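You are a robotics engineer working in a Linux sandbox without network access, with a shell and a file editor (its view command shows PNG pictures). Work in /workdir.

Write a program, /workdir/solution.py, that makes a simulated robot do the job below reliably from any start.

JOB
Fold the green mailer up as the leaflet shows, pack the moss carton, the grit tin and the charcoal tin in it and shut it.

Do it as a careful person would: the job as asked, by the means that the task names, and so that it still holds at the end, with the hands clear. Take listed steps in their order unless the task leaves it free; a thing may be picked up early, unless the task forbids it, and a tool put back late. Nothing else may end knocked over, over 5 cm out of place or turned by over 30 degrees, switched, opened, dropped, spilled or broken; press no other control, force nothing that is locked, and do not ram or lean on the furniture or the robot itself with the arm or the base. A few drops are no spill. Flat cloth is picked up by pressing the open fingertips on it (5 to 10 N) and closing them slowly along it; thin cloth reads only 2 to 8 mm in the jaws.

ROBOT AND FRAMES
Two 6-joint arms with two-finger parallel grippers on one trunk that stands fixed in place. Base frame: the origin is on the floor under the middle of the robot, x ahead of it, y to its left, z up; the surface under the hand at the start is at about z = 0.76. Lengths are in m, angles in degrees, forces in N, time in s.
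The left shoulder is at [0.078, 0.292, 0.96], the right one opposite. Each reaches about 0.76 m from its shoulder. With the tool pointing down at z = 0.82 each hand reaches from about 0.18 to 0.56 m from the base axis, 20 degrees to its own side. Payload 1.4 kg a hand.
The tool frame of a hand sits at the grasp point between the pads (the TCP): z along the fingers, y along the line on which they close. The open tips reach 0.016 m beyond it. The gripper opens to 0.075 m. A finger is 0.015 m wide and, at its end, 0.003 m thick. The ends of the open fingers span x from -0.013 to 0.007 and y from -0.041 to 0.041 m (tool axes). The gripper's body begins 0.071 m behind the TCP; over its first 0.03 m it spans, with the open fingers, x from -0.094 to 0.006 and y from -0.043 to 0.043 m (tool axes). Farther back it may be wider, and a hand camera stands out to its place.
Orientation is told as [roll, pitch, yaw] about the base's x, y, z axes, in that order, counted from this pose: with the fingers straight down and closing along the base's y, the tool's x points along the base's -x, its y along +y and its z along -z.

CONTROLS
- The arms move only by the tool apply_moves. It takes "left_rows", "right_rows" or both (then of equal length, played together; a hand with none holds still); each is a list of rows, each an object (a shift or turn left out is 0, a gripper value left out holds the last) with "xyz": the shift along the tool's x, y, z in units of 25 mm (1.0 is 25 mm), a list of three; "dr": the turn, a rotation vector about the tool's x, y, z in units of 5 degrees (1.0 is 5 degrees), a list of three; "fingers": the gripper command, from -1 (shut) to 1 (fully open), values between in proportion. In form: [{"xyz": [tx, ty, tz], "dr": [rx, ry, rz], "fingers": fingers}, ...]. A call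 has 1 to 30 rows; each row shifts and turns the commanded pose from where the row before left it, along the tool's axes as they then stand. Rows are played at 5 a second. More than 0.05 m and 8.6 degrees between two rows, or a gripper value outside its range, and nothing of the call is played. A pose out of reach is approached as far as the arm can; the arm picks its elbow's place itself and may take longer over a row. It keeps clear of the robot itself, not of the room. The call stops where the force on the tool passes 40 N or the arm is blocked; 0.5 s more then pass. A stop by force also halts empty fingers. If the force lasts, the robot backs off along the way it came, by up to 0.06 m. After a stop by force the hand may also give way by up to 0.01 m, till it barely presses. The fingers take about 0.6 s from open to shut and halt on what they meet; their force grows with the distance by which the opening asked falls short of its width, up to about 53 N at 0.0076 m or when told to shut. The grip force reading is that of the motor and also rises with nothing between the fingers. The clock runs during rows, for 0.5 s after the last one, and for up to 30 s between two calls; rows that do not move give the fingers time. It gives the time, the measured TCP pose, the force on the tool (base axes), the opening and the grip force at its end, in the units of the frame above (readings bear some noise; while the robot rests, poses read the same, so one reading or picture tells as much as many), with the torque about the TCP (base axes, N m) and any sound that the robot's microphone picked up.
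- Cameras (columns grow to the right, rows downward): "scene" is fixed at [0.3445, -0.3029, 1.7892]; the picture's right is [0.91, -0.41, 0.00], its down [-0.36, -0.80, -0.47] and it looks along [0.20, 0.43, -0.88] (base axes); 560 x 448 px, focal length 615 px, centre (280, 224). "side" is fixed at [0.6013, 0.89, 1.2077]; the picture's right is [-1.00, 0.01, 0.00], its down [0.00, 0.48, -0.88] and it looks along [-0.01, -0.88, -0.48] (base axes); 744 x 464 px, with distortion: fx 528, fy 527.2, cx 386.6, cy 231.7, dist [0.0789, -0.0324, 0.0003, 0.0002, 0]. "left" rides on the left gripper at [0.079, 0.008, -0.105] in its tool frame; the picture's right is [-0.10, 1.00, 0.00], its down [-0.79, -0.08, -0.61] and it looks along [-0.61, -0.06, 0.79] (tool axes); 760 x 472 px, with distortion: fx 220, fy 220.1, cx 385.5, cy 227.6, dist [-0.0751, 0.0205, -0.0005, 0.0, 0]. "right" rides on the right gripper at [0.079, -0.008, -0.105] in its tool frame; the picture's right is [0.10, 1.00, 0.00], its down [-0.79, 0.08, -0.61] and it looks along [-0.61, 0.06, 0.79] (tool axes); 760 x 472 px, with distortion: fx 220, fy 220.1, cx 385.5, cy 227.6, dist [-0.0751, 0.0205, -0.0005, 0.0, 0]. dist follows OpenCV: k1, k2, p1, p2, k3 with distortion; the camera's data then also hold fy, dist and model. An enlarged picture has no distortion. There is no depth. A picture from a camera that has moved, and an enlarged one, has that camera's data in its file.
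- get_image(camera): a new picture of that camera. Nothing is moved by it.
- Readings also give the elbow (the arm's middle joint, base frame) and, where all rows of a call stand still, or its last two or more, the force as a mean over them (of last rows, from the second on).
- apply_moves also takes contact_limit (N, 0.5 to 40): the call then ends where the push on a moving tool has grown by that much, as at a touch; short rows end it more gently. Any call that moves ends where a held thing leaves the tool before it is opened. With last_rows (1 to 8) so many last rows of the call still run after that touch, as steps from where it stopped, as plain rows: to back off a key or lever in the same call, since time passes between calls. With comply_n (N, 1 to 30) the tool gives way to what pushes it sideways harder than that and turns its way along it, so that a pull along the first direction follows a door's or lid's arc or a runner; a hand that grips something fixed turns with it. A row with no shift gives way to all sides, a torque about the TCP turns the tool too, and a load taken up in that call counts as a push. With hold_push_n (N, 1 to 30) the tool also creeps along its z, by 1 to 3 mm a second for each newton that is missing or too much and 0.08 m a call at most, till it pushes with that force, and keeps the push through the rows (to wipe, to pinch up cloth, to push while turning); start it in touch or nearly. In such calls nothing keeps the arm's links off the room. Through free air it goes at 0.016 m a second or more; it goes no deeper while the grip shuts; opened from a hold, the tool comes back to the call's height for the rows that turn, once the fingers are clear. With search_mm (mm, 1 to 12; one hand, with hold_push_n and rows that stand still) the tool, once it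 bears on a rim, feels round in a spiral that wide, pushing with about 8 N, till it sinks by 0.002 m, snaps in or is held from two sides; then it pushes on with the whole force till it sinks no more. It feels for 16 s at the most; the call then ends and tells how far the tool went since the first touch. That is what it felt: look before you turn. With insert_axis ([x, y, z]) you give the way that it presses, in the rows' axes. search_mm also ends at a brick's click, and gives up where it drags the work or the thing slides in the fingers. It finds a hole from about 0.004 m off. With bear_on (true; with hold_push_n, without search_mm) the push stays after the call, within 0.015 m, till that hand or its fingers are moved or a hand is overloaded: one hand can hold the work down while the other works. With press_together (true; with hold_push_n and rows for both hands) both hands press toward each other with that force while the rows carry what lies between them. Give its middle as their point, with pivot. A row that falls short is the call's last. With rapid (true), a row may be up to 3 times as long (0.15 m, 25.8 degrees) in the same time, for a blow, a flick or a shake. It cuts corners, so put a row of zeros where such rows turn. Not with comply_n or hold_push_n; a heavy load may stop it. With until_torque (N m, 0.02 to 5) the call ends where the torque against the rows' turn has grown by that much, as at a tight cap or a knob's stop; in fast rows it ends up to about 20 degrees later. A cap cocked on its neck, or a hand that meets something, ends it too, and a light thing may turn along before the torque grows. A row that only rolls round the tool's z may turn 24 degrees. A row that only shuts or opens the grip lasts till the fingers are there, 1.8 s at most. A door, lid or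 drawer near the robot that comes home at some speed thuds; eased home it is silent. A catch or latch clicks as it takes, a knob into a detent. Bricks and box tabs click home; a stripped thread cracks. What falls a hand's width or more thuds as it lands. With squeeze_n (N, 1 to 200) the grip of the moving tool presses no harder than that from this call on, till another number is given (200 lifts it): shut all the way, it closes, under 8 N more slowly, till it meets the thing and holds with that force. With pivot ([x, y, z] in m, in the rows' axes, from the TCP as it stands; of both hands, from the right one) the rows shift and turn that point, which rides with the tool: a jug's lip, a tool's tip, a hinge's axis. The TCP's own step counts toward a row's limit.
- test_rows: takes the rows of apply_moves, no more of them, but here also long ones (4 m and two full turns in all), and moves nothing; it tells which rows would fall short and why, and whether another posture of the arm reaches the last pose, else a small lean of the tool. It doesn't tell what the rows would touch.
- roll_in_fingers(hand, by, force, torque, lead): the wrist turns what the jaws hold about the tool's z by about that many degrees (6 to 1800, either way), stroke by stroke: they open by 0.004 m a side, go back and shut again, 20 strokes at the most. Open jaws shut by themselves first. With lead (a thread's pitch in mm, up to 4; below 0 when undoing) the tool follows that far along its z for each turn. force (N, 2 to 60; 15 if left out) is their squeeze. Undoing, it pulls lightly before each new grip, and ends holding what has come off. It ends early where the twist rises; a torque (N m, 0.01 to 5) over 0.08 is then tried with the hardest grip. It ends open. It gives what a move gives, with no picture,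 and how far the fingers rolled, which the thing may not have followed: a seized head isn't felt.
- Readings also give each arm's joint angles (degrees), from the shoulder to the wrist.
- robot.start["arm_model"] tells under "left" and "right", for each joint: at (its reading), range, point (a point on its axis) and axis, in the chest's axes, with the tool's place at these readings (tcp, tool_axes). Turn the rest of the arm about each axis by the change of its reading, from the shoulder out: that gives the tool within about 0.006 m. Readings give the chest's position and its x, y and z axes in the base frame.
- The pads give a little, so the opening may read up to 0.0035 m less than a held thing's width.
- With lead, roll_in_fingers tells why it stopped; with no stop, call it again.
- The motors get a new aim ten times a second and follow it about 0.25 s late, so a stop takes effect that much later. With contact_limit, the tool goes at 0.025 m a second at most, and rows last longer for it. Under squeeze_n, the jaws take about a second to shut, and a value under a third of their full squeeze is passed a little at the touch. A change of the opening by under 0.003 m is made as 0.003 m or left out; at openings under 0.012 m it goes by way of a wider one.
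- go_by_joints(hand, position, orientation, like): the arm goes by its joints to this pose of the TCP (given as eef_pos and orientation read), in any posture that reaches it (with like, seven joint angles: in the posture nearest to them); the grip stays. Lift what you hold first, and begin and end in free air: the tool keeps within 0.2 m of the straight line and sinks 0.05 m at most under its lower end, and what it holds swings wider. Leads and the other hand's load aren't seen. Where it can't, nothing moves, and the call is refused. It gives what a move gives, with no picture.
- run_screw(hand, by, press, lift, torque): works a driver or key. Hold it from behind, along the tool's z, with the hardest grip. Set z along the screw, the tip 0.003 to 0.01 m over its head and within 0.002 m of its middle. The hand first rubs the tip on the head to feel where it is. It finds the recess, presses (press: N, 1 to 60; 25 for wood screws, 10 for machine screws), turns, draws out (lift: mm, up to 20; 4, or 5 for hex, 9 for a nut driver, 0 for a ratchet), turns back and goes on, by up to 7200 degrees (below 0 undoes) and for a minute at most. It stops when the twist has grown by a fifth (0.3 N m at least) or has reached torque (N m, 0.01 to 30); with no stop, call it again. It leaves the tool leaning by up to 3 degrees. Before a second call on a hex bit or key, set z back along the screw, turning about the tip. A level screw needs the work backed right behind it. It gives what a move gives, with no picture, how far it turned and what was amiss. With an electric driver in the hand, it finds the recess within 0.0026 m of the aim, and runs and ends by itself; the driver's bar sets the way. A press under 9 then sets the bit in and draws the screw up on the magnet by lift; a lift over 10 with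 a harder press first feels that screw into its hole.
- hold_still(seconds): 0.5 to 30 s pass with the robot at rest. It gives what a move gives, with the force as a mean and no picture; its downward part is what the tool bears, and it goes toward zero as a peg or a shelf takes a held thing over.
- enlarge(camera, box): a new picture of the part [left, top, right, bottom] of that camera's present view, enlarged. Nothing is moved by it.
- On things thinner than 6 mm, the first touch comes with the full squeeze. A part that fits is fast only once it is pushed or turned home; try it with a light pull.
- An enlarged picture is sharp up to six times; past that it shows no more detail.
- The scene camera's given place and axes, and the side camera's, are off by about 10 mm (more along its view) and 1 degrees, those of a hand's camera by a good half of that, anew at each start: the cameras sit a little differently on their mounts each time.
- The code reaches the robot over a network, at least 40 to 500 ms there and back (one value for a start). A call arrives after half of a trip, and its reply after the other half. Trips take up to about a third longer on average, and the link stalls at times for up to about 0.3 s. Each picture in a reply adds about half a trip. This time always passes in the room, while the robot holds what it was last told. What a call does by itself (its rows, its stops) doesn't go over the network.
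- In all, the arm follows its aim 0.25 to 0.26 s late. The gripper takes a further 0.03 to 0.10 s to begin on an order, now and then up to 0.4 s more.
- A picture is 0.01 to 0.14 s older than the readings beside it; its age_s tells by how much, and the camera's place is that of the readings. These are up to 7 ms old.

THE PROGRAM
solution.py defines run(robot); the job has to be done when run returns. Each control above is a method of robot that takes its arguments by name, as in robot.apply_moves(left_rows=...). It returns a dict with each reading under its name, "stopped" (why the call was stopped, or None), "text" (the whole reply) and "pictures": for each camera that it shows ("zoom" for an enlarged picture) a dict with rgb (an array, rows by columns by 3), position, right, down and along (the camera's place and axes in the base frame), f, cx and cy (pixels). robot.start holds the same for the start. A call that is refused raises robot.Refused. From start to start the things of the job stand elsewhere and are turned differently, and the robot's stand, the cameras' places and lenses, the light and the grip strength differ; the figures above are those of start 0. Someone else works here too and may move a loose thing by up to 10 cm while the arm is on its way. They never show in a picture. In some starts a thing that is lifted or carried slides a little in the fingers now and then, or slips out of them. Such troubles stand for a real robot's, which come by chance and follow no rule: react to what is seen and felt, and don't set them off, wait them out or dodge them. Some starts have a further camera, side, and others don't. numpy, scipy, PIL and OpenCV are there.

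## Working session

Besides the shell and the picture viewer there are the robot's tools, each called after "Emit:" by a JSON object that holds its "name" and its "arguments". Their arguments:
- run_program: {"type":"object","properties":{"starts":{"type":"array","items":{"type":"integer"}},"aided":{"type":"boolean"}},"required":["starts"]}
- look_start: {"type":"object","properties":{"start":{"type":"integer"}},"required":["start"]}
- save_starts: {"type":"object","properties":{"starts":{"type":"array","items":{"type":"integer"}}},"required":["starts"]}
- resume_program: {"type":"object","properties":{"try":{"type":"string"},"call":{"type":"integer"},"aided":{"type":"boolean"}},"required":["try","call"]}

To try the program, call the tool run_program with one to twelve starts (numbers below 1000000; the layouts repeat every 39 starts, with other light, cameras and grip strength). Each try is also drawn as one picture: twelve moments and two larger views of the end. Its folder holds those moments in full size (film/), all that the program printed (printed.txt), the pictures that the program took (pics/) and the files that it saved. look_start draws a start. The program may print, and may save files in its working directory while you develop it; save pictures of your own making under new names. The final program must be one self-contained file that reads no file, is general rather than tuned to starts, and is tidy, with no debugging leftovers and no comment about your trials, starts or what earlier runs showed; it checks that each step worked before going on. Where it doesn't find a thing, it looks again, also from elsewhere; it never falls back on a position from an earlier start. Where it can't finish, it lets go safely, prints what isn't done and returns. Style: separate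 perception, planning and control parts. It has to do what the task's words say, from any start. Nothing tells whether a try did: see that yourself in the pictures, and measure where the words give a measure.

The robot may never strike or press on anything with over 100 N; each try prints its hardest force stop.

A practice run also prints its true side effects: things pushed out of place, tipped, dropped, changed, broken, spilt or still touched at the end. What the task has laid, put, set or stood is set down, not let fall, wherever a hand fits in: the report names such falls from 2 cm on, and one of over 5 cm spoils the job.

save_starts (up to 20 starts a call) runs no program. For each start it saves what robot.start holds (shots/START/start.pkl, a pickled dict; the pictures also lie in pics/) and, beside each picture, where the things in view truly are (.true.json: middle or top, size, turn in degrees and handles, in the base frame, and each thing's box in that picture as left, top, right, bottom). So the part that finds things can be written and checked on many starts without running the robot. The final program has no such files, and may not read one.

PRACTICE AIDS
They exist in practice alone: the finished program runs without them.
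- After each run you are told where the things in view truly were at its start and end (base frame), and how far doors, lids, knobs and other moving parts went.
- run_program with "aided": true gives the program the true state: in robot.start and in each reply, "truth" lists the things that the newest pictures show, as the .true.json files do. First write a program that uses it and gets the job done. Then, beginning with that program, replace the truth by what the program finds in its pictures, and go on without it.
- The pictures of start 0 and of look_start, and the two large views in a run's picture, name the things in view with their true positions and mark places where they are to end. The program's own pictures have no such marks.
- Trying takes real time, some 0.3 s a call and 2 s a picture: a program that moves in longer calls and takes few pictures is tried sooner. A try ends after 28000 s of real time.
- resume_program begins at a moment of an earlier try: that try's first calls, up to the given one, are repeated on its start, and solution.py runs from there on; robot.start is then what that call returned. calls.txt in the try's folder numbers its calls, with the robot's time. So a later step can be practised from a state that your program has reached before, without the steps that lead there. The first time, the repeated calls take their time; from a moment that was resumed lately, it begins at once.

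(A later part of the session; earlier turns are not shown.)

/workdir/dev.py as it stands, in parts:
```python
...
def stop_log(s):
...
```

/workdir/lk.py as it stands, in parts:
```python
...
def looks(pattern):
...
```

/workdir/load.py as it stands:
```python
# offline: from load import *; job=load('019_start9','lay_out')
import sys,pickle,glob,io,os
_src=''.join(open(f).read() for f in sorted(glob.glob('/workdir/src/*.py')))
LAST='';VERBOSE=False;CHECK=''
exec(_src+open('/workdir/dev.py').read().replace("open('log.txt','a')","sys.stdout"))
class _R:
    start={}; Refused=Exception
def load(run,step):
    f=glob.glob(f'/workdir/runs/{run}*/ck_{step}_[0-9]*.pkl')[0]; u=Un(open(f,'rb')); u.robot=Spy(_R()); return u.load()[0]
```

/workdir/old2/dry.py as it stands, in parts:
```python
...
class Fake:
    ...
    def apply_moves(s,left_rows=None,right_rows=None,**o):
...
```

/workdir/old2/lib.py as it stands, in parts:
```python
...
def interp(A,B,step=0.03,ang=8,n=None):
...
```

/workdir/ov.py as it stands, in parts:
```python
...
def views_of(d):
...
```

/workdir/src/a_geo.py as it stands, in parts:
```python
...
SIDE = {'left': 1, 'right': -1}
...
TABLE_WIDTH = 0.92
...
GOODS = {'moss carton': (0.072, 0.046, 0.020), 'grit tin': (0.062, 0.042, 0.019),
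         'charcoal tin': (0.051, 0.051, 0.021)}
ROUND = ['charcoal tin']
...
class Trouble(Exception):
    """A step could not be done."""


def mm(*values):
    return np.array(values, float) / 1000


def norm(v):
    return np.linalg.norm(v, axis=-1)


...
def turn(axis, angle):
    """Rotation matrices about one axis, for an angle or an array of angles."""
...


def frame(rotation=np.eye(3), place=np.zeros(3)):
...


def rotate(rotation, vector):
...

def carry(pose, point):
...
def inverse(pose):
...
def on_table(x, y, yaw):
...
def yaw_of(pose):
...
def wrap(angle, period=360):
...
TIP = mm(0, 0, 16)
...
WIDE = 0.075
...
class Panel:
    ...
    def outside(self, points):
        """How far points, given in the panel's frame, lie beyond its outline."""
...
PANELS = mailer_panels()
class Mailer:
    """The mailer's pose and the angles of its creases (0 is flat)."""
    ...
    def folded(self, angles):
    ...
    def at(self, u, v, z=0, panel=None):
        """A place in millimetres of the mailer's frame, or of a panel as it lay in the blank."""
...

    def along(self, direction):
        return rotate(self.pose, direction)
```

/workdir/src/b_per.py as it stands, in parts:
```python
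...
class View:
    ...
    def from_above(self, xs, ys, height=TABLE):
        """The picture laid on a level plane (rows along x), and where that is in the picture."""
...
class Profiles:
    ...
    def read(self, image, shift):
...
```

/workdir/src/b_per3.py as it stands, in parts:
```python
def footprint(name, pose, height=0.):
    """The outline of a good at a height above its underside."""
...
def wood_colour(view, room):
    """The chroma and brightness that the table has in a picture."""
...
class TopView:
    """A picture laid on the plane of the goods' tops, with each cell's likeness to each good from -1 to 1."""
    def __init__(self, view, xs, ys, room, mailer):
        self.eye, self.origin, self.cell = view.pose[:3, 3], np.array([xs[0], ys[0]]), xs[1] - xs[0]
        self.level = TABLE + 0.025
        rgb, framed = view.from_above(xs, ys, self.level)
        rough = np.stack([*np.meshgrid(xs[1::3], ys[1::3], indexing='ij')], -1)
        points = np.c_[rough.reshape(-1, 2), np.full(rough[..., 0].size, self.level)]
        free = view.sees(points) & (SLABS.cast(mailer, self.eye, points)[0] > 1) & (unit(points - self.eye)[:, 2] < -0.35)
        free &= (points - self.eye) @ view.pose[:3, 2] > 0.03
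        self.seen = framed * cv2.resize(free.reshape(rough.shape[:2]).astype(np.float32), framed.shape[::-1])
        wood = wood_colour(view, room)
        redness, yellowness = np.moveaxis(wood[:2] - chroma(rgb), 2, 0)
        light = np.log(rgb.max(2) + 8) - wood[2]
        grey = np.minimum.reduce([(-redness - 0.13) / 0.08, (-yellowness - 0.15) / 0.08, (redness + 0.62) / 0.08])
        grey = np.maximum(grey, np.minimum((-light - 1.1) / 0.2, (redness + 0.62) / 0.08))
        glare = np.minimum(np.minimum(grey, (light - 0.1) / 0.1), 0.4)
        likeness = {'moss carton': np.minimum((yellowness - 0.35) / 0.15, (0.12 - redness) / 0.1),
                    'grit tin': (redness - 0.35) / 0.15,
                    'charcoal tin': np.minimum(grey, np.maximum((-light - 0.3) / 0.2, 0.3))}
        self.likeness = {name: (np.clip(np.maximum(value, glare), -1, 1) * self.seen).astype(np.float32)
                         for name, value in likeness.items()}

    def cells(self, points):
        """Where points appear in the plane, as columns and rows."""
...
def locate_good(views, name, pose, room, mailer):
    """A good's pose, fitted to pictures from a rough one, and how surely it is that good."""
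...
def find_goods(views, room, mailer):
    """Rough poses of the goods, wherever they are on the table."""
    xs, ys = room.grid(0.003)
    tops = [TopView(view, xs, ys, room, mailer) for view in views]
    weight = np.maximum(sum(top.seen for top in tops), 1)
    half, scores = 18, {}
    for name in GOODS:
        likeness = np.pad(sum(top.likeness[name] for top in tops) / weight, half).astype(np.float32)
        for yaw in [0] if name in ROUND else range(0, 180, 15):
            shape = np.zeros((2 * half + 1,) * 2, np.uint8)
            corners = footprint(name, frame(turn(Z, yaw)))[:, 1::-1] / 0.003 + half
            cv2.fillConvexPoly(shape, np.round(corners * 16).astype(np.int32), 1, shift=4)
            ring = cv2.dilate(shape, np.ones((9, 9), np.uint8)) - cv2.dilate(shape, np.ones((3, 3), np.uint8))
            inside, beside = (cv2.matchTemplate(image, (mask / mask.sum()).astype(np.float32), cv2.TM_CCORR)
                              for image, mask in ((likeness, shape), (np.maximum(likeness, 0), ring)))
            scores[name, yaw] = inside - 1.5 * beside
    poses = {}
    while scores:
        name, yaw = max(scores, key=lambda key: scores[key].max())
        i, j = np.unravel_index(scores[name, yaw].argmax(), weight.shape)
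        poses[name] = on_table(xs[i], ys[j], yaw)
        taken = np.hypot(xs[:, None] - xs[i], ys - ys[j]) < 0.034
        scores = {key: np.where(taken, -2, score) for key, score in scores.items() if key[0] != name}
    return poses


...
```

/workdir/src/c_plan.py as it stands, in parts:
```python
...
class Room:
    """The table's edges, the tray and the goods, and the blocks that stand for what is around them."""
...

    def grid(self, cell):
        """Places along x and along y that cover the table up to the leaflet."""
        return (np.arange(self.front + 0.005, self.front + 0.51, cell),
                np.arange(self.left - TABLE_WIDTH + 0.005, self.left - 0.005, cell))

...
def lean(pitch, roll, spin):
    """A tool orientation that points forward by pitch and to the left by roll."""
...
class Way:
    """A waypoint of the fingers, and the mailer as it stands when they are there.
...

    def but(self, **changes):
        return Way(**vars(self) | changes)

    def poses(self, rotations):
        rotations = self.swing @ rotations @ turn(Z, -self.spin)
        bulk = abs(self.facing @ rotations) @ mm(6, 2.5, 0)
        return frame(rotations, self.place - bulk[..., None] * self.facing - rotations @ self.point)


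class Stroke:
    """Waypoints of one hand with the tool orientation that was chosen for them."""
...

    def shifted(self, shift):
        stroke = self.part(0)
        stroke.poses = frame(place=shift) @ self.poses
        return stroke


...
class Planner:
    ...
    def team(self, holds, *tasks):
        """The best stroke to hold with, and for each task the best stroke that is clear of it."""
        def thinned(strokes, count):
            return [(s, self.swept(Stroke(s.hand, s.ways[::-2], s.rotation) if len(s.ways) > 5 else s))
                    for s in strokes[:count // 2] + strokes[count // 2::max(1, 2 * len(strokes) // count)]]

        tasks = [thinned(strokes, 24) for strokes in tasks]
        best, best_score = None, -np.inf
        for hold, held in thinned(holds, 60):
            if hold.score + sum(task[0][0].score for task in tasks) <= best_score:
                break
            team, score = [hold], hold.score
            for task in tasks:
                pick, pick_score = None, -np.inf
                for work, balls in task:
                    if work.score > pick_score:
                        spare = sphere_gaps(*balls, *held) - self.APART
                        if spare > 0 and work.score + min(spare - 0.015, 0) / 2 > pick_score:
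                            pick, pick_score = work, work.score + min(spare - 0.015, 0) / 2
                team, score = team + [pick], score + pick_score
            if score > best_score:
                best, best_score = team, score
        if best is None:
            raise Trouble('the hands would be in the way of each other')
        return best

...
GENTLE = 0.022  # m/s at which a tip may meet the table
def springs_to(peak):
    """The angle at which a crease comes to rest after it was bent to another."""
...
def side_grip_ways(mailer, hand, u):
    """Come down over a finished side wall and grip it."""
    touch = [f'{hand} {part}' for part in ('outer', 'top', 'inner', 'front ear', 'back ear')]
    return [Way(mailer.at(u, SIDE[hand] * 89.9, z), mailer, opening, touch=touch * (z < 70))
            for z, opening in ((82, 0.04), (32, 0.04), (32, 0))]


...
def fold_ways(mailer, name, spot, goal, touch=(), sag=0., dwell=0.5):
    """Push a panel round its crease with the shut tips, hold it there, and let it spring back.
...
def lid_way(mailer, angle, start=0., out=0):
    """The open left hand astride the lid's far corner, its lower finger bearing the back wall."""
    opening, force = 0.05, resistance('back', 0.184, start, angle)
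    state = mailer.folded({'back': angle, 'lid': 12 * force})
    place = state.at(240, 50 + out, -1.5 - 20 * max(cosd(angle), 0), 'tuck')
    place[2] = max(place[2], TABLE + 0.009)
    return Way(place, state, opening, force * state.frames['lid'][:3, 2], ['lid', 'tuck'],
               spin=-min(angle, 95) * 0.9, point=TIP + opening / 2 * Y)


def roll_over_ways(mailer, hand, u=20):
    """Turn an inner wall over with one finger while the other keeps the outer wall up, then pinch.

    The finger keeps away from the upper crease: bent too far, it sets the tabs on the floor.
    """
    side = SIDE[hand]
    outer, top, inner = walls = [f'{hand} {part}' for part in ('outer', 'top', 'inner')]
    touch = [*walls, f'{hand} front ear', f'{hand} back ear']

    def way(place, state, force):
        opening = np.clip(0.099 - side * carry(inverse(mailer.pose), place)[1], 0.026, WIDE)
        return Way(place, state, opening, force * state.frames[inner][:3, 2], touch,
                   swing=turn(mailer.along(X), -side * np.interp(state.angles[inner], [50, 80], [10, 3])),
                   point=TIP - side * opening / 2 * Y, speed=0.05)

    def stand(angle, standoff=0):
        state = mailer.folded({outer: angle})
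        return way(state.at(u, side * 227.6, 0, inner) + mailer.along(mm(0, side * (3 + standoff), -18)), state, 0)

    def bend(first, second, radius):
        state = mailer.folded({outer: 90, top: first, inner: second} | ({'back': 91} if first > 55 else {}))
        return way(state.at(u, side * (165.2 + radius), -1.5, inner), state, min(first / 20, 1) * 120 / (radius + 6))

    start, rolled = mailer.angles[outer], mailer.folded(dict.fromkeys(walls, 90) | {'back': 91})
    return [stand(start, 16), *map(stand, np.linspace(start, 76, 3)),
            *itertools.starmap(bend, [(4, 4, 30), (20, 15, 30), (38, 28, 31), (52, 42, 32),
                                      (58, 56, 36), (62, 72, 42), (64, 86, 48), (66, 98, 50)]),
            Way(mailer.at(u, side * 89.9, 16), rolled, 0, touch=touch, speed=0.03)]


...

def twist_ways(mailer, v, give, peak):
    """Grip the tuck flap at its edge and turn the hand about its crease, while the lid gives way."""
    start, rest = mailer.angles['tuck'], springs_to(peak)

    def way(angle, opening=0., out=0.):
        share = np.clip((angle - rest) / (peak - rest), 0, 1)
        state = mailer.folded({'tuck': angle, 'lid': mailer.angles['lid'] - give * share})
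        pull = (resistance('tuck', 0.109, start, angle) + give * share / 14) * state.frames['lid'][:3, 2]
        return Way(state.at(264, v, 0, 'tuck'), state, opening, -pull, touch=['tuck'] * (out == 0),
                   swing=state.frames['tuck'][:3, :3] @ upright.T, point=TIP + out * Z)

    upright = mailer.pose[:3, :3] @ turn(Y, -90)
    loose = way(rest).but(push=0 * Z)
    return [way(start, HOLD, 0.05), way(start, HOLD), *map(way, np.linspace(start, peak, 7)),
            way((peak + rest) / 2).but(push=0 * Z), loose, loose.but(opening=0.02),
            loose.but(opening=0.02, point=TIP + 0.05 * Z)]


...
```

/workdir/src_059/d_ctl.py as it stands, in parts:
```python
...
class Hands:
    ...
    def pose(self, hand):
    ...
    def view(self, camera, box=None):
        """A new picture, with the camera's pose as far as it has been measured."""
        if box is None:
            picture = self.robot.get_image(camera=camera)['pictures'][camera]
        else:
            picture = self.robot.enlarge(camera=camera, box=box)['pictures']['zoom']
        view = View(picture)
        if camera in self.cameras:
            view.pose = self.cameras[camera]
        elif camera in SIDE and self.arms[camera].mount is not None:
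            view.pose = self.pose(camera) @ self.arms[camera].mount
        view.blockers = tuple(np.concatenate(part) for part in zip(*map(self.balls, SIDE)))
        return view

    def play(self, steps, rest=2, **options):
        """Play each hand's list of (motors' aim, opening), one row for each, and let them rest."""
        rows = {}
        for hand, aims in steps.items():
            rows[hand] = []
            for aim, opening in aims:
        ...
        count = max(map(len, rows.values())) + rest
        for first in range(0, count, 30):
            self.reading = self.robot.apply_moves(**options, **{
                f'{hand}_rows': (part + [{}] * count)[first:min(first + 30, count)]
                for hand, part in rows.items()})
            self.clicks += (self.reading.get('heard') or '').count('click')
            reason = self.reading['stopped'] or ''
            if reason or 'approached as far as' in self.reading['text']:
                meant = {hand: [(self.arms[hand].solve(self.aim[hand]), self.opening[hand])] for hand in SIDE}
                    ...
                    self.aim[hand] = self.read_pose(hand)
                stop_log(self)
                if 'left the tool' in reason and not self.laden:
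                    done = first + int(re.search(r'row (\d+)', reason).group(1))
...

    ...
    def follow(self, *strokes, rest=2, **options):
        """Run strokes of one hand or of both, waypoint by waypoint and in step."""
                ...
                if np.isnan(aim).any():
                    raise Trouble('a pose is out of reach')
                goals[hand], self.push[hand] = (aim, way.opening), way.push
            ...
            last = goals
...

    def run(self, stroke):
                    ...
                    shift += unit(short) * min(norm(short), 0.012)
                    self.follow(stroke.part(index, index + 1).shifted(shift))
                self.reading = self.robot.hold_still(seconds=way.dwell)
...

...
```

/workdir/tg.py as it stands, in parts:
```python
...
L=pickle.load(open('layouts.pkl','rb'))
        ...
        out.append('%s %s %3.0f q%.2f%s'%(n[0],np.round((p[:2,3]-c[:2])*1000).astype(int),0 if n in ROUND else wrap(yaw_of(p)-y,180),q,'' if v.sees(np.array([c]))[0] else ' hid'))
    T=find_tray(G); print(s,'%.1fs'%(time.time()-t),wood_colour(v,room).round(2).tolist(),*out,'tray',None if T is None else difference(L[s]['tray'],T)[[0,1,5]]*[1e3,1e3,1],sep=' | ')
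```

View /tmp/m.png

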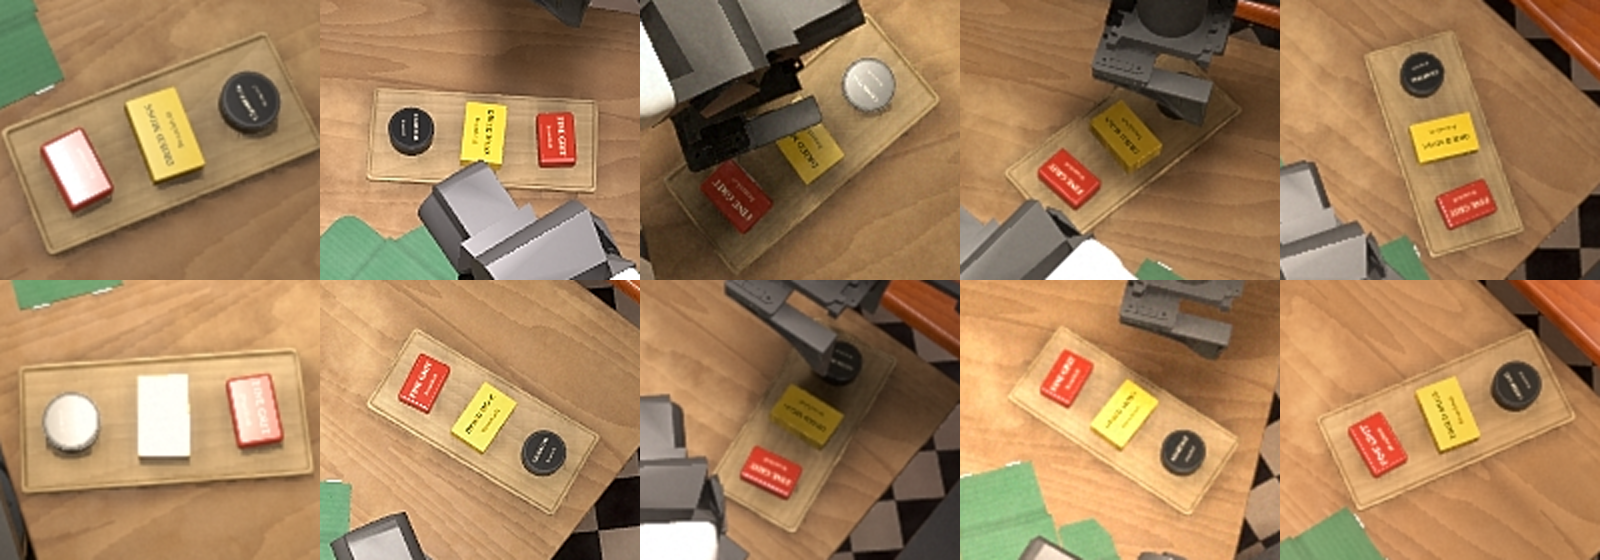

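```bash
cd /workdir; python3 - <<'E'
s=open('src/b_per3.py').read()
a=s.index("        grey = np.minimum.reduce"); b=s.index("        self.likeness = {")
s=s[:a]+'''        green = (-redness - 0.55) / 0.08
        grey = np.maximum(np.minimum(-redness - 0.09, -yellowness - 0.1) / 0.06, (-light - 1.2) / 0.2)
        glare = np.minimum.reduce([(light - 0.03) / 0.1, (np.hypot(redness, yellowness) - 0.14) / 0.1, -green]).clip(max=0.4)
        likeness = {'moss carton': np.minimum.reduce([yellowness - redness - 0.27, yellowness - 0.1, 0.14 - redness]) / 0.1,
                    'grit tin': (redness - 0.2) / 0.15,
                    'charcoal tin': np.minimum.reduce([grey, -green, np.maximum((-light - 0.2) / 0.2, 0.4)])}
'''+s[b:]
s=s.replace("""    xs, ys = room.grid(0.003)
    tops""","""    xs, ys = room.grid(0.003, -0.02)
    tops""")
s=s.replace("""            scores[name, yaw] = inside - 1.5 * beside
""","""            scores[name, yaw] = np.pad((inside - 1.5 * beside)[15:-15, 15:-15], 15, constant_values=-2)
""")
open('src/b_per3.py','w').write(s)
s=open('src/c_plan.py').read()
s=s.replace('''    def grid(self, cell):
        """Places along x and along y that cover the table up to the leaflet."""
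        return (np.arange(self.front + 0.005, self.front + 0.51, cell),
                np.arange(self.left - TABLE_WIDTH + 0.005, self.left - 0.005, cell))''','''    def grid(self, cell, margin=0.005):
        """Places along x and along y that cover the table up to the leaflet."""
        return (np.arange(self.front + margin, self.front + 0.51 - margin, cell),
                np.arange(self.left - TABLE_WIDTH + margin, self.left - margin, cell))''')
open('src/c_plan.py','w').write(s)
s=open('tg.py').read().replace("wood_colour(v,room).round(2).tolist(),","")
open('tg.py','w').write(s)
E
python3 tg.py | grep -v "^[0-9]* | 0.[0-9]s | m \[ *-\?[0-4] *-\?[0-4]\] *-\?[0-4] q0.[4-9][0-9] | g \[ *-\?[0-4] *-\?[0-4]\] *-\?[0-5] q0.[4-9][0-9] | c \[ *-\?[0-4] *-\?[0-4]\]   0 q0.[4-9]"; cat ov.py | head -20
```

```text
0 | 0.1s | m [1 2]  -1 q0.78 | g [1 1]  -2 q0.31 | c [4 3]   0 q0.79 | tray | [0.6 1.3 0.2]
1 | 0.1s | m [-1 -1]   2 q0.97 | g [-2  1]  -2 q0.75 | c [ 0 -5]   0 q0.64 | tray | [-1.4 -0.3 -3.2]
2 | 0.1s | m [1 1]   0 q0.98 | g [0 2]   0 q0.77 | c [ 17 274]   0 q0.64 hid | tray | [-1.4 -0.6  0.8]
3 | 0.1s | m [1 1]   0 q0.96 | g [ 1 -1]  -1 q0.74 | c [2 0]   0 q0.24 hid | tray | [ 1.4 -0.8 -0.6]
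5 | 0.1s | m [-2  1]  -1 q0.97 | g [-3  3]  -2 q0.48 hid | c [-2  0]   0 q0.54 hid | tray | [ 0.8 -2.3  0.9]
6 | 0.1s | m [3 1]  -8 q0.45 | g [2 0]   1 q0.74 | c [66 38]   0 q0.27 hid | tray | [0.1 2.5 0.1]
7 | 0.1s | m [ 2 -1]   0 q0.97 | g [0 1]  -2 q0.80 | c [-2 -8]   0 q0.38 hid | tray | [-0.5  2.1  1.6]
8 | 0.1s | m [ 3 -1]   3 q0.85 | g [2 1]  -1 q0.78 | c [ 0 -1]   0 q0.36 hid | tray | [-2.5  2.7  1.8]
9 | 0.1s | m [ 2 -3]  -1 q0.97 | g [1 1]   2 q0.47 hid | c [ 3 -7]   0 q0.59 | tray | [ 3.4 -2.5 -2.1]
11 | 0.1s | m [-3  0]   1 q0.97 | g [-3  3]  -1 q0.79 | c [  1 416]   0 q0.06 hid | tray | [-1.  -2.5  0.7]
12 | 0.1s | m [-1  0]  -1 q0.69 hid | g [1 0]  -0 q0.75 | c [ 0 -1]   0 q0.82 | tray | [-0.2  0.7  0.2]
14 | 0.1s | m [-15  -6] -90 q0.27 hid | g [3 2]   4 q0.70 | c [ 148 -203]   0 q-0.18 hid | tray | None
15 | 0.1s | m [4 5]  -1 q0.37 | g [1 2]  -1 q0.28 | c [2 2]   0 q0.40 | tray | [ 0.1 -2.2 -0.2]
16 | 0.1s | m [ 0 -1]   1 q0.96 | g [1 0]   1 q0.74 | c [ 2 -5]   0 q0.75 | tray | [-1.   2.6  1.8]
17 | 0.1s | m [ 2 -1]   0 q0.97 | g [ 2 -2]   0 q0.61 | c [ 4 -6]   0 q0.65 | tray | [-2.2 -2.9 -0.5]
18 | 0.1s | m [-1  1]  -1 q0.99 | g [-3  2]  -1 q0.30 hid | c [-1  0]   0 q0.80 | tray | [ 0.6  1.5 -0.3]
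22 | 0.1s | m [ 2 -1]   0 q0.97 | g [-11   7]  88 q0.24 hid | c [-1 -4]   0 q0.83 | tray | [ 1.2  1.7 -2.6]
23 | 0.1s | m [-1 -4]  -0 q0.92 | g [ 1 -1]   0 q0.68 | c [-2 -7]   0 q0.65 | tray | [-0.5  3.9  2.4]
24 | 0.1s | m [ 0 -3]   0 q0.96 | g [ 0 -2]   0 q0.72 | c [ 1 -9]   0 q0.65 | tray | [2.4 1.2 0.5]
exec(open('/workdir/load.py').read())
from lk import *
def views_of(d):
    V={}
    for n,(pic,pose,bl) in d['views'].items():
        v=View(pic); v.pose=pose; v.blockers=bl; v.raw=pic['rgb']; V[n]=v; v.doubt=v.doubt if n=='scene' else np.r_[[.002]*3,[.5]*3]
    return V
def draw(v,m,col=(255,0,255),img=None,k=1):
    img=cv2.resize(v.raw,None,fx=k,fy=k,interpolation=cv2.INTER_CUBIC) if img is None else img
    for n,f in m.frames.items():
        o=PANELS[n].outline; P=np.vstack([np.linspace(a,b,8) for a,b in zip(o,np.roll(o,-1,0))])
        W=carry(f,P); ok=(W-v.pose[:3,3])@v.pose[:3,2]>0.01
        px=(v.pixels(W)+.5)*k-.5
        for p in px[ok]:
            if abs(p).max()<3000: cv2.circle(img,(int(round(p[0])),int(round(p[1]))),1,col,-1)
    return img
def sheet(ds,name,over=True,h=330):
    rows=[]
    for d in ds:
        V=views_of(d); m=Mailer(*d['truth']); r=[]
```

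```bash
cd /workdir; cat > /tmp/c.py <<'E'
exec(open('tg.py').read().split("    room=Room")[0]+'''
    if s not in (9,17,23,24,1): continue
    room=Room(L[s]['front'],L[s]['left']); n='charcoal tin'; c,y=L[s]['goods'][n]; span=np.arange(-0.05,0.0501,0.0012)
    t=TopView(v,c[0]+span,c[1]+span,room,b); rgb=v.from_above(c[0]+span,c[1]+span,t.level)[0].astype(np.uint8)
    im=np.vstack([rgb,np.dstack([(t.likeness[n]*127+128).astype(np.uint8)]*3)]); im=cv2.resize(im,None,fx=3,fy=3)
    for h in (0,.021):
        for p in t.cells(footprint(n,frame(place=[*c[:2],.726]),h)): cv2.circle(im,tuple((p*3+1).astype(int).tolist()),1,(0,255,0) if h else (0,0,255),-1)
    globals().setdefault('IM',[]).append(im)
''')
cv2.imwrite('/tmp/m.png',np.hstack(IM)[...,::-1])
E
python3 /tmp/c.py
```

```text
(no output)
```

View /tmp/m.png

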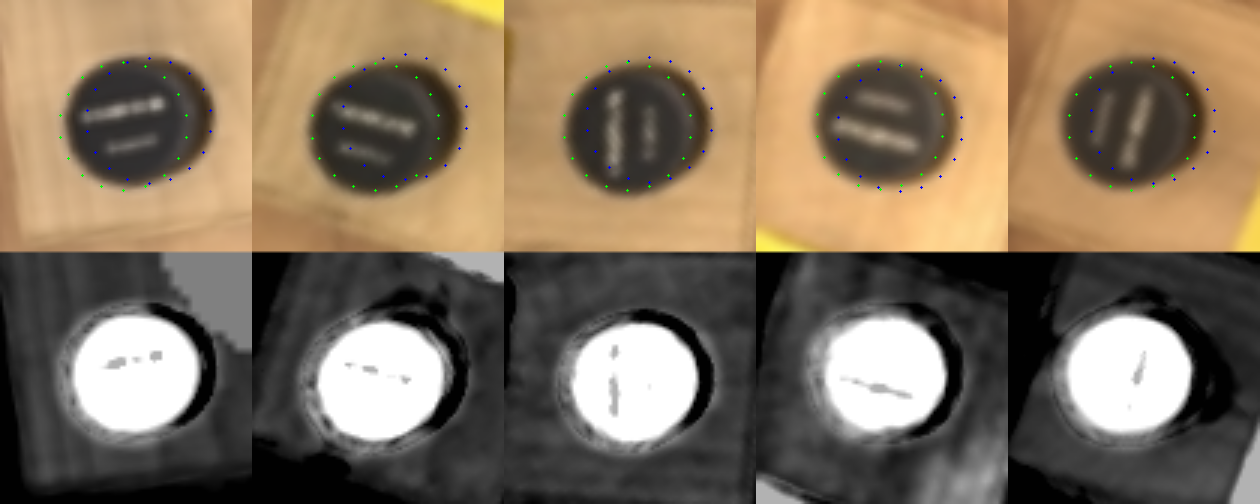

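```bash
cd /workdir; python3 - <<'E'
s=open('src/b_per3.py').read()
s=s.replace("""        grey = np.maximum(np.minimum(-redness - 0.09, -yellowness - 0.1) / 0.06, (-light - 1.2) / 0.2)
""","""        grey = np.maximum(np.minimum(-redness - 0.09, -yellowness - 0.1) / 0.06,
                          np.interp(-light, [0.25, 0.6, 1.1, 1.4], [-1, 0.3, 0.3, 1]))
""")
s=s.replace("[grey, -green, np.maximum((-light - 0.2) / 0.2, 0.4)]","[grey, -green, (0.35 - np.maximum(redness, yellowness)) / 0.1,\n                                                       np.maximum((-light - 0.2) / 0.2, 0.4)]")
s=s.replace("""        self.likeness = {name: (np.clip(np.maximum(value, glare), -1, 1) * self.seen).astype(np.float32)
""","""        self.likeness = {name: cv2.GaussianBlur(np.float32(np.clip(np.maximum(value, glare), -1, 1) * self.seen),
                                                (0, 0), 0.0015 / self.cell)
""")
open('src/b_per3.py','w').write(s)
E
python3 tg.py | awk -F'|' '{print $1,$5}' | tr '\n' ';' | sed 's/  */ /g'
cat > /tmp/g.py <<'E'
import glob
exec(open('ov.py').read()); exec(open('src/b_per3.py').read()); 
exec(open('src/a_geo.py').read().split("class Trouble")[0].split("TRAY_FLOOR")[1].split('\n',1)[1]); exec(open('src/c_plan.py').read().split("def lean")[0])
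import json
for d in looks('054*')[-6:]+looks('058*')[:3]:
    V=views_of(d); m=Mailer(*d['truth']); room=Room(.22,.43); R=d['raw']; t=R['green mailer']; g=m.pose@inverse(on_table(*t['centre'][:2],t['yaw']+90)); vs=list(V.values())
    P=find_goods(vs,room,m); out=[]
    for n in GOODS:
        if n not in R: continue
        p,q=locate_good(vs,n,P[n],room,m); c=carry(g,R[n]['centre'])
        out.append('%s %s %3.0f q%.2f v=%.0f'%(n[0],np.round((p[:2,3]-c[:2])*1000).astype(int),0 if n in ROUND else wrap(yaw_of(p)-R[n]['yaw'],180),q,1000*carry(inverse(m.pose),c)[1]))
    print(d['call'],*out,sep=' | ')
E
echo; python3 /tmp/g.py
```

```text
0 c [1 1] 0 q0.81 ;1 c [-1 -1] 0 q0.70 ;2 c [ 17 274] 0 q0.63 hid ;3 c [-200 275] 0 q0.28 hid ;4 c [1 1] 0 q0.39 ;5 c [-1 26] 0 q0.55 hid ;6 c [41 65] 0 q0.45 hid ;7 c [-1 -3] 0 q0.47 hid ;8 c [-7 26] 0 q0.51 hid ;9 c [ 2 -3] 0 q0.69 ;10 c [3 0] 0 q0.67 ;11 c [-63 -5] 0 q0.27 hid ;12 c [1 0] 0 q0.88 ;13 c [1 1] 0 q0.66 ;14 c [ 141 -192] 0 q0.42 hid ;15 c [1 1] 0 q0.39 ;16 c [ 2 -3] 0 q0.77 ;17 c [ 3 -2] 0 q0.69 ;18 c [-1 0] 0 q0.78 ;19 c [ 3 -2] 0 q0.79 ;20 c [-12 11] 0 q0.86 ;21 c [-3 -1] 0 q0.71 ;22 c [-2 1] 0 q0.83 ;23 c [-2 -4] 0 q0.68 ;24 c [ 0 -5] 0 q0.71 ;
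292 | m [ 70 -55]  51 q0.17 v=-33 | g [1 4]  -9 q0.63 v=-184 | c [2 4]   0 q0.52 v=-339
302 | m [2 2]  -6 q0.92 v=-34 | g [1 3]  -9 q0.63 v=-184 | c [1 5]   0 q0.52 v=-339
312 | m [-17  13]  66 q0.65 v=-34 | g [  24 -449]  -9 q0.99 v=27 | c [-83 379]   0 q0.21 v=-339
321 | m [ 3 -4]  -0 q0.92 v=-50 | g [-2 -2]   7 q0.40 v=5 | c [0 8]   0 q0.24 v=-338
332 | m [ 0 -2]   3 q0.90 v=-50 | g [-3  1]   4 q0.48 v=5 | c [-81 -51]   0 q0.28 v=51
342 | m [ 1 -2]   2 q0.83 v=-51 | g [-3 -5]   1 q0.54 v=-2 | c [ 1 -4]   0 q0.73 v=56
349 | m [ 2 -2]   1 q0.86 v=-51 | g [ 1 -4]  -7 q0.61 v=-2 | c [ 2 -2]   0 q0.59 v=56
360 | m [3 0]   1 q0.69 v=-51 | g [-2 -4]  -6 q0.58 v=-2 | c [ 2 -1]   0 q0.74 v=56
376 | m [3 0]  -0 q0.68 v=-51 | g [ 1 -3]  -3 q0.53 v=-2 | c [ 2 -5]   0 q0.85 v=56
```

```bash
cd /workdir; python3 - <<'E'
s=open('src/b_per3.py').read()
s=s.replace("""        green = (-redness""","""        around = cv2.medianBlur(np.uint8(np.clip(128 + 50 * light, 0, 255)), round(0.045 / self.cell) * 2 + 1)
        shade = light - (around / 50 - 128 / 50)
        green = (-redness""")
s=s.replace("np.interp(-light, [0.25, 0.6, 1.1, 1.4], [-1, 0.3, 0.3, 1]))","np.interp(-shade, [0.2, 0.55, 1.0, 1.3], [-1, 0.3, 0.3, 1]))")
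open('src/b_per3.py','w').write(s)

s=open('src/a_geo.py').read()
s=s.replace('''    """A step could not be done."""
''','''    """A step could not be done."""


class NoWay(Trouble):
    """No move could be planned for a step."""


class Moved(Trouble):
    """A thing is no longer where a move was planned for it."""
''')
s=s.replace('''    def along(self, direction):
        return rotate(self.pose, direction)
''','''    def along(self, direction):
        return rotate(self.pose, direction)

    def distance(self, pose):
        """How far the floor's corners lie from where they would lie in another pose."""
        corners = PANELS['floor'].outline
        return norm(carry(self.pose, corners) - carry(pose, corners)).max()
''')
open('src/a_geo.py','w').write(s)

s=open('src/d_ctl.py').read()
s=s.replace("""            view.pose = self.pose(camera) @ self.arms[camera].mount
""","""            view.pose = self.pose(camera) @ self.arms[camera].mount
            view.doubt = np.r_[[0.002] * 3, [0.5] * 3]
""")
s=s.replace("                stop_log(self)\n","")
s=s.replace("self.follow(stroke.part(index, index + 1).shifted(shift))","self.follow(stroke.part(index, index + 1).moved(frame(place=shift)))")
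s=s.replace("raise Trouble('a pose is out of reach')","raise NoWay('a pose is out of reach')")
s=s.replace("""        for first in range(0, count, 30):
            self.reading = self.robot.apply_moves(**options, **{
                f'{hand}_rows': (part + [{}] * count)[first:min(first + 30, count)]
                for hand, part in rows.items()})
            self.clicks += (self.reading.get('heard') or '').count('click')
            reason = self.reading['stopped'] or ''
""","""        for first in range(0, count, 30):
            reason = self.send(**options, **{f'{hand}_rows': (part + [{}] * count)[first:min(first + 30, count)]
                                             for hand, part in rows.items()})
""")
s=s.replace("""    def play(self, steps""","""    def send(self, **arguments):
        \"\"\"Make one call of rows; returns why it was stopped, if it was.\"\"\"
        try:
            self.reading = self.robot.apply_moves(**arguments)
        except self.robot.Refused as refusal:
            return f'refused: {refusal}'
        self.clicks += (self.reading.get('heard') or '').count('click')
        return self.reading['stopped'] or ''

    def play(self, steps""")
s=s.replace("""                    done = first + int(re.search(r'row (\\d+)', reason).group(1))
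""","""                    row = re.search(r'row (\\d+)', reason)
                    done = first + (max(int(row.group(1)), 1) if row else 30)
""")
open('src/d_ctl.py','w').write(s)

s=open('src/c_plan.py').read()
s=s.replace('''    def shifted(self, shift):
        stroke = self.part(0)
        stroke.poses = frame(place=shift) @ self.poses
        return stroke
''','''    def but(self, **changes):
        return Stroke(self.hand, [way.but(**changes) for way in self.ways], self.rotation, self.margin, self.cost)

    def along(self, *ways):
        """Other waypoints for the same hand in the same orientation."""
        return Stroke(self.hand, list(ways), self.rotation)

    def moved(self, move):
        return self.along(*(way.but(place=carry(move, way.place), swing=move[:3, :3] @ way.swing) for way in self.ways))
''')
s=s.replace("raise Trouble('the hands would be in the way of each other')","raise NoWay('the hands would be in the way of each other')")
s=s.replace("state = mailer.folded({'back': angle, 'lid': 12 * force})","state = mailer.folded({'back': angle, 'lid': max(mailer.angles['lid'], 12 * force)})")
a=s.index("def roll_over_ways("); b=s.index("def twist_ways(")
s=s[:a]+'''def lift_ways(mailer):
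    """Raise the back wall by the lid for the first time, and set it back to where it rests."""
    return [*(lid_way(mailer, angle, out=-4) for angle in (10, 24, 38, 52, 66, 82)),
            lid_way(mailer, 28, 28, -4), lid_way(mailer, 28, 28, 50)]


def swing_ways(mailer, peak):
    """Take the lid's corner from the side and swing the back wall well past upright."""
    start, rest = mailer.angles['back'], springs_to(peak) - 6
    angles = np.linspace(start, peak, 7)
    return [lid_way(mailer, start, start, 50), *(lid_way(mailer, angle, min(start, 30)) for angle in angles[:-1]),
            lid_way(mailer, peak, 30).but(dwell=8), *(lid_way(mailer, angle, rest) for angle in (110, 88)),
            *(lid_way(mailer, rest, rest, out) for out in (0, 50))]


def ear_ways(mailer, name):
    """Turn an ear in; a back ear takes its wall along as it goes."""
    hand, end, _ = name.split()
    ways = fold_ways(mailer, name, (80 if end == 'back' else -82, SIDE[hand] * 128), 142)
    if end == 'back':
        ways[2:-3] = [way.but(mailer=way.mailer.folded({'back': 92}), touch=[name]) for way in ways[2:-3]]
    return ways


def side_parts(hand):
    return [f'{hand} {part}' for part in ('outer', 'top', 'inner', 'front ear', 'back ear')]


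def roll_over_ways(mailer, hand, u=20):
    """Turn an inner wall over with one finger while the other keeps the outer wall up, then pinch.

    The finger keeps away from the upper crease: bent too far, it sets the tabs on the floor.
    """
    side, touch = SIDE[hand], side_parts(hand)
    outer, top, inner = walls = touch[:3]
    start, bent = mailer.angles[outer], mailer.angles[top] + mailer.angles[inner]

    def way(place, state, force):
        rim = side * carry(inverse(mailer.pose), state.at(u, side * 158.3, 0, outer))[1]
        opening = np.clip(max(rim, 0.0933) + 0.0057 - side * carry(inverse(mailer.pose), place)[1], 0.026, WIDE)
        return Way(place, state, opening, force * state.frames[inner][:3, 2], touch,
                   swing=turn(mailer.along(X), -side * np.interp(state.angles[inner], [50, 80], [10, 3])),
                   point=TIP - side * opening / 2 * Y, speed=0.05)

    def stand(angle, standoff=0):
        state = mailer.folded({outer: angle})
        if start + bent > 105:
            return way(state.at(u, side * 197, -1.5 - 1.5 * standoff, inner), state, 0)
        return way(state.at(u, side * 227.6, 0, inner) + mailer.along(mm(0, side * (3 + standoff), -18)), state, 0)

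    def bend(first, second, radius):
        state = mailer.folded({outer: 90, top: first, inner: second} | ({'back': 91} if first > 55 else {}))
        return way(state.at(u, side * (165.2 + radius), -1.5, inner), state, min(first / 20, 1) * 120 / (radius + 6))

    bends = [(4, 4, 30), (20, 15, 30), (38, 28, 31), (52, 42, 32), (58, 56, 36), (62, 72, 42), (64, 86, 48), (66, 98, 50)]
    done = sum(first + second < bent - 10 for first, second, _ in bends[:4])
    rolled = mailer.folded(dict.fromkeys(walls, 90) | {'back': 91})
    return [stand(start, 16), *map(stand, np.linspace(start, max(start, 76), 3)),
            *(bend(*bends[max(index, done)]) for index in range(len(bends))),
            Way(mailer.at(u, side * 89.9, 16), rolled, 0, touch=touch, speed=0.03)]


GRASP_TILTS = np.arange(0, 50, 5.)
GRASPS = lean(GRASP_TILTS, 0, 0), ((GRASP_TILTS - 30) / 30) ** 2
GRASP_HEIGHT = mm(0, 0, 7)
BERTHS = {'moss carton': (4, -34, -34), 'grit tin': (4, 27, 1), 'charcoal tin': (10, 54, 44)}  # u, v lowered, v final


def above(way, rise, **changes):
    return way.but(place=way.place + rise * Z, **changes)


def pick_ways(mailer, name, pose):
    """Come down round a good and lift it; the tool's orientation counts from the good's frame."""
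    width = GOODS[name][1]
    down = Way(carry(pose, GRASP_HEIGHT), mailer, min(width + 0.02, WIDE), touch=[name, 'table', 'floor'],
               swing=pose[:3, :3], speed=0.04)
    if PANELS['floor'].outside(carry(inverse(mailer.pose), pose[:3, 3])) < 0:
        down = down.but(opening=width + 0.01, touch=[*down.touch, *GOODS])
        return [above(down, 0.07), down, above(down, 0.075, opening=width, speed=0.08)]
    return [above(down, 0.045), down, above(down, 0.05, opening=width, speed=0.08)]


def put_ways(lowered, final, height):
    """Lower a held good from a height, slide it to its place, set it down and leave it."""
    loose = final.but(opening=final.opening + 0.005)
    return [above(lowered, height, touch=['lid', 'tuck']), above(lowered, 0.03, speed=0.08), above(lowered, 0.003),
            above(final, 0.003), final.but(push=-1.5 * Z, speed=GENTLE), loose,
            above(loose, 0.025), above(loose, height + 0.005, speed=0.1)]


def stow_ways(mailer, name, heading):
    """Put a good in its berth; it comes down a little to the side and pushes the earlier ones along."""
    u, *vs = BERTHS[name]
    lowered, final = (Way(mailer.at(u, v, 3) + GRASP_HEIGHT, mailer, GOODS[name][1], speed=speed,
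                          touch=['floor', 'lid', 'tuck', 'table', *GOODS], swing=mailer.pose[:3, :3] @ turn(Z, heading))
                      for v, speed in zip(vs, (0.05, 0.03)))
    return put_ways(lowered, final, 0.075)


def set_down_ways(mailer, name, pose):
    way = pick_ways(mailer, name, pose)[1].but(opening=GOODS[name][1])
    return put_ways(way, way, 0.05)


def in_berth(mailer, name, pose):
    """Whether a good lies in the mailer so that the others, the wings and the tuck flap find room."""
    u, v, _ = carry(inverse(mailer.pose), pose[:3, 3]) * 1000
    low, high = {'moss carton': (-64, -20), 'grit tin': (-18, 14), 'charcoal tin': (28, 64)}[name]
    askew = 0 if name in ROUND else abs(wrap(yaw_of(pose) - yaw_of(mailer.pose), 180))
    return low < v < high and 500 * GOODS[name][0] - 54 < u < 35 and askew < 28


'''+s[b:]
s=s.replace("""    touch = [f'{hand} {part}' for part in ('outer', 'top', 'inner', 'front ear', 'back ear')]
""","""    touch = side_parts(hand)
""")
open('src/c_plan.py','w').write(s)
E
python3 tg.py | awk -F'|' '{print $1,$5}' | tr '\n' ';' | sed 's/  */ /g'
```

```text
0 c [1 1] 0 q0.81 ;1 c [-1 0] 0 q0.71 ;2 c [ 17 274] 0 q0.63 hid ;3 c [2 1] 0 q0.25 hid ;4 c [1 1] 0 q0.39 ;5 c [-2 0] 0 q0.47 hid ;6 c [40 65] 0 q0.41 hid ;7 c [ 0 -4] 0 q0.42 hid ;8 c [ 3 -3] 0 q0.22 hid ;9 c [ 2 -3] 0 q0.71 ;10 c [3 0] 0 q0.68 ;11 c [ 2 416] 0 q0.05 hid ;12 c [0 0] 0 q0.78 ;13 c [1 1] 0 q0.66 ;14 c [ 39 239] 0 q0.00 hid ;15 c [1 1] 0 q0.40 ;16 c [ 2 -3] 0 q0.77 ;17 c [ 3 -2] 0 q0.71 ;18 c [-1 0] 0 q0.78 ;19 c [ 2 -1] 0 q0.74 ;20 c [0 4] 0 q0.73 ;21 c [-2 -1] 0 q0.65 ;22 c [ 1 -3] 0 q0.78 ;23 c [-2 -4] 0 q0.69 ;24 c [ 0 -5] 0 q0.71 ;
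```

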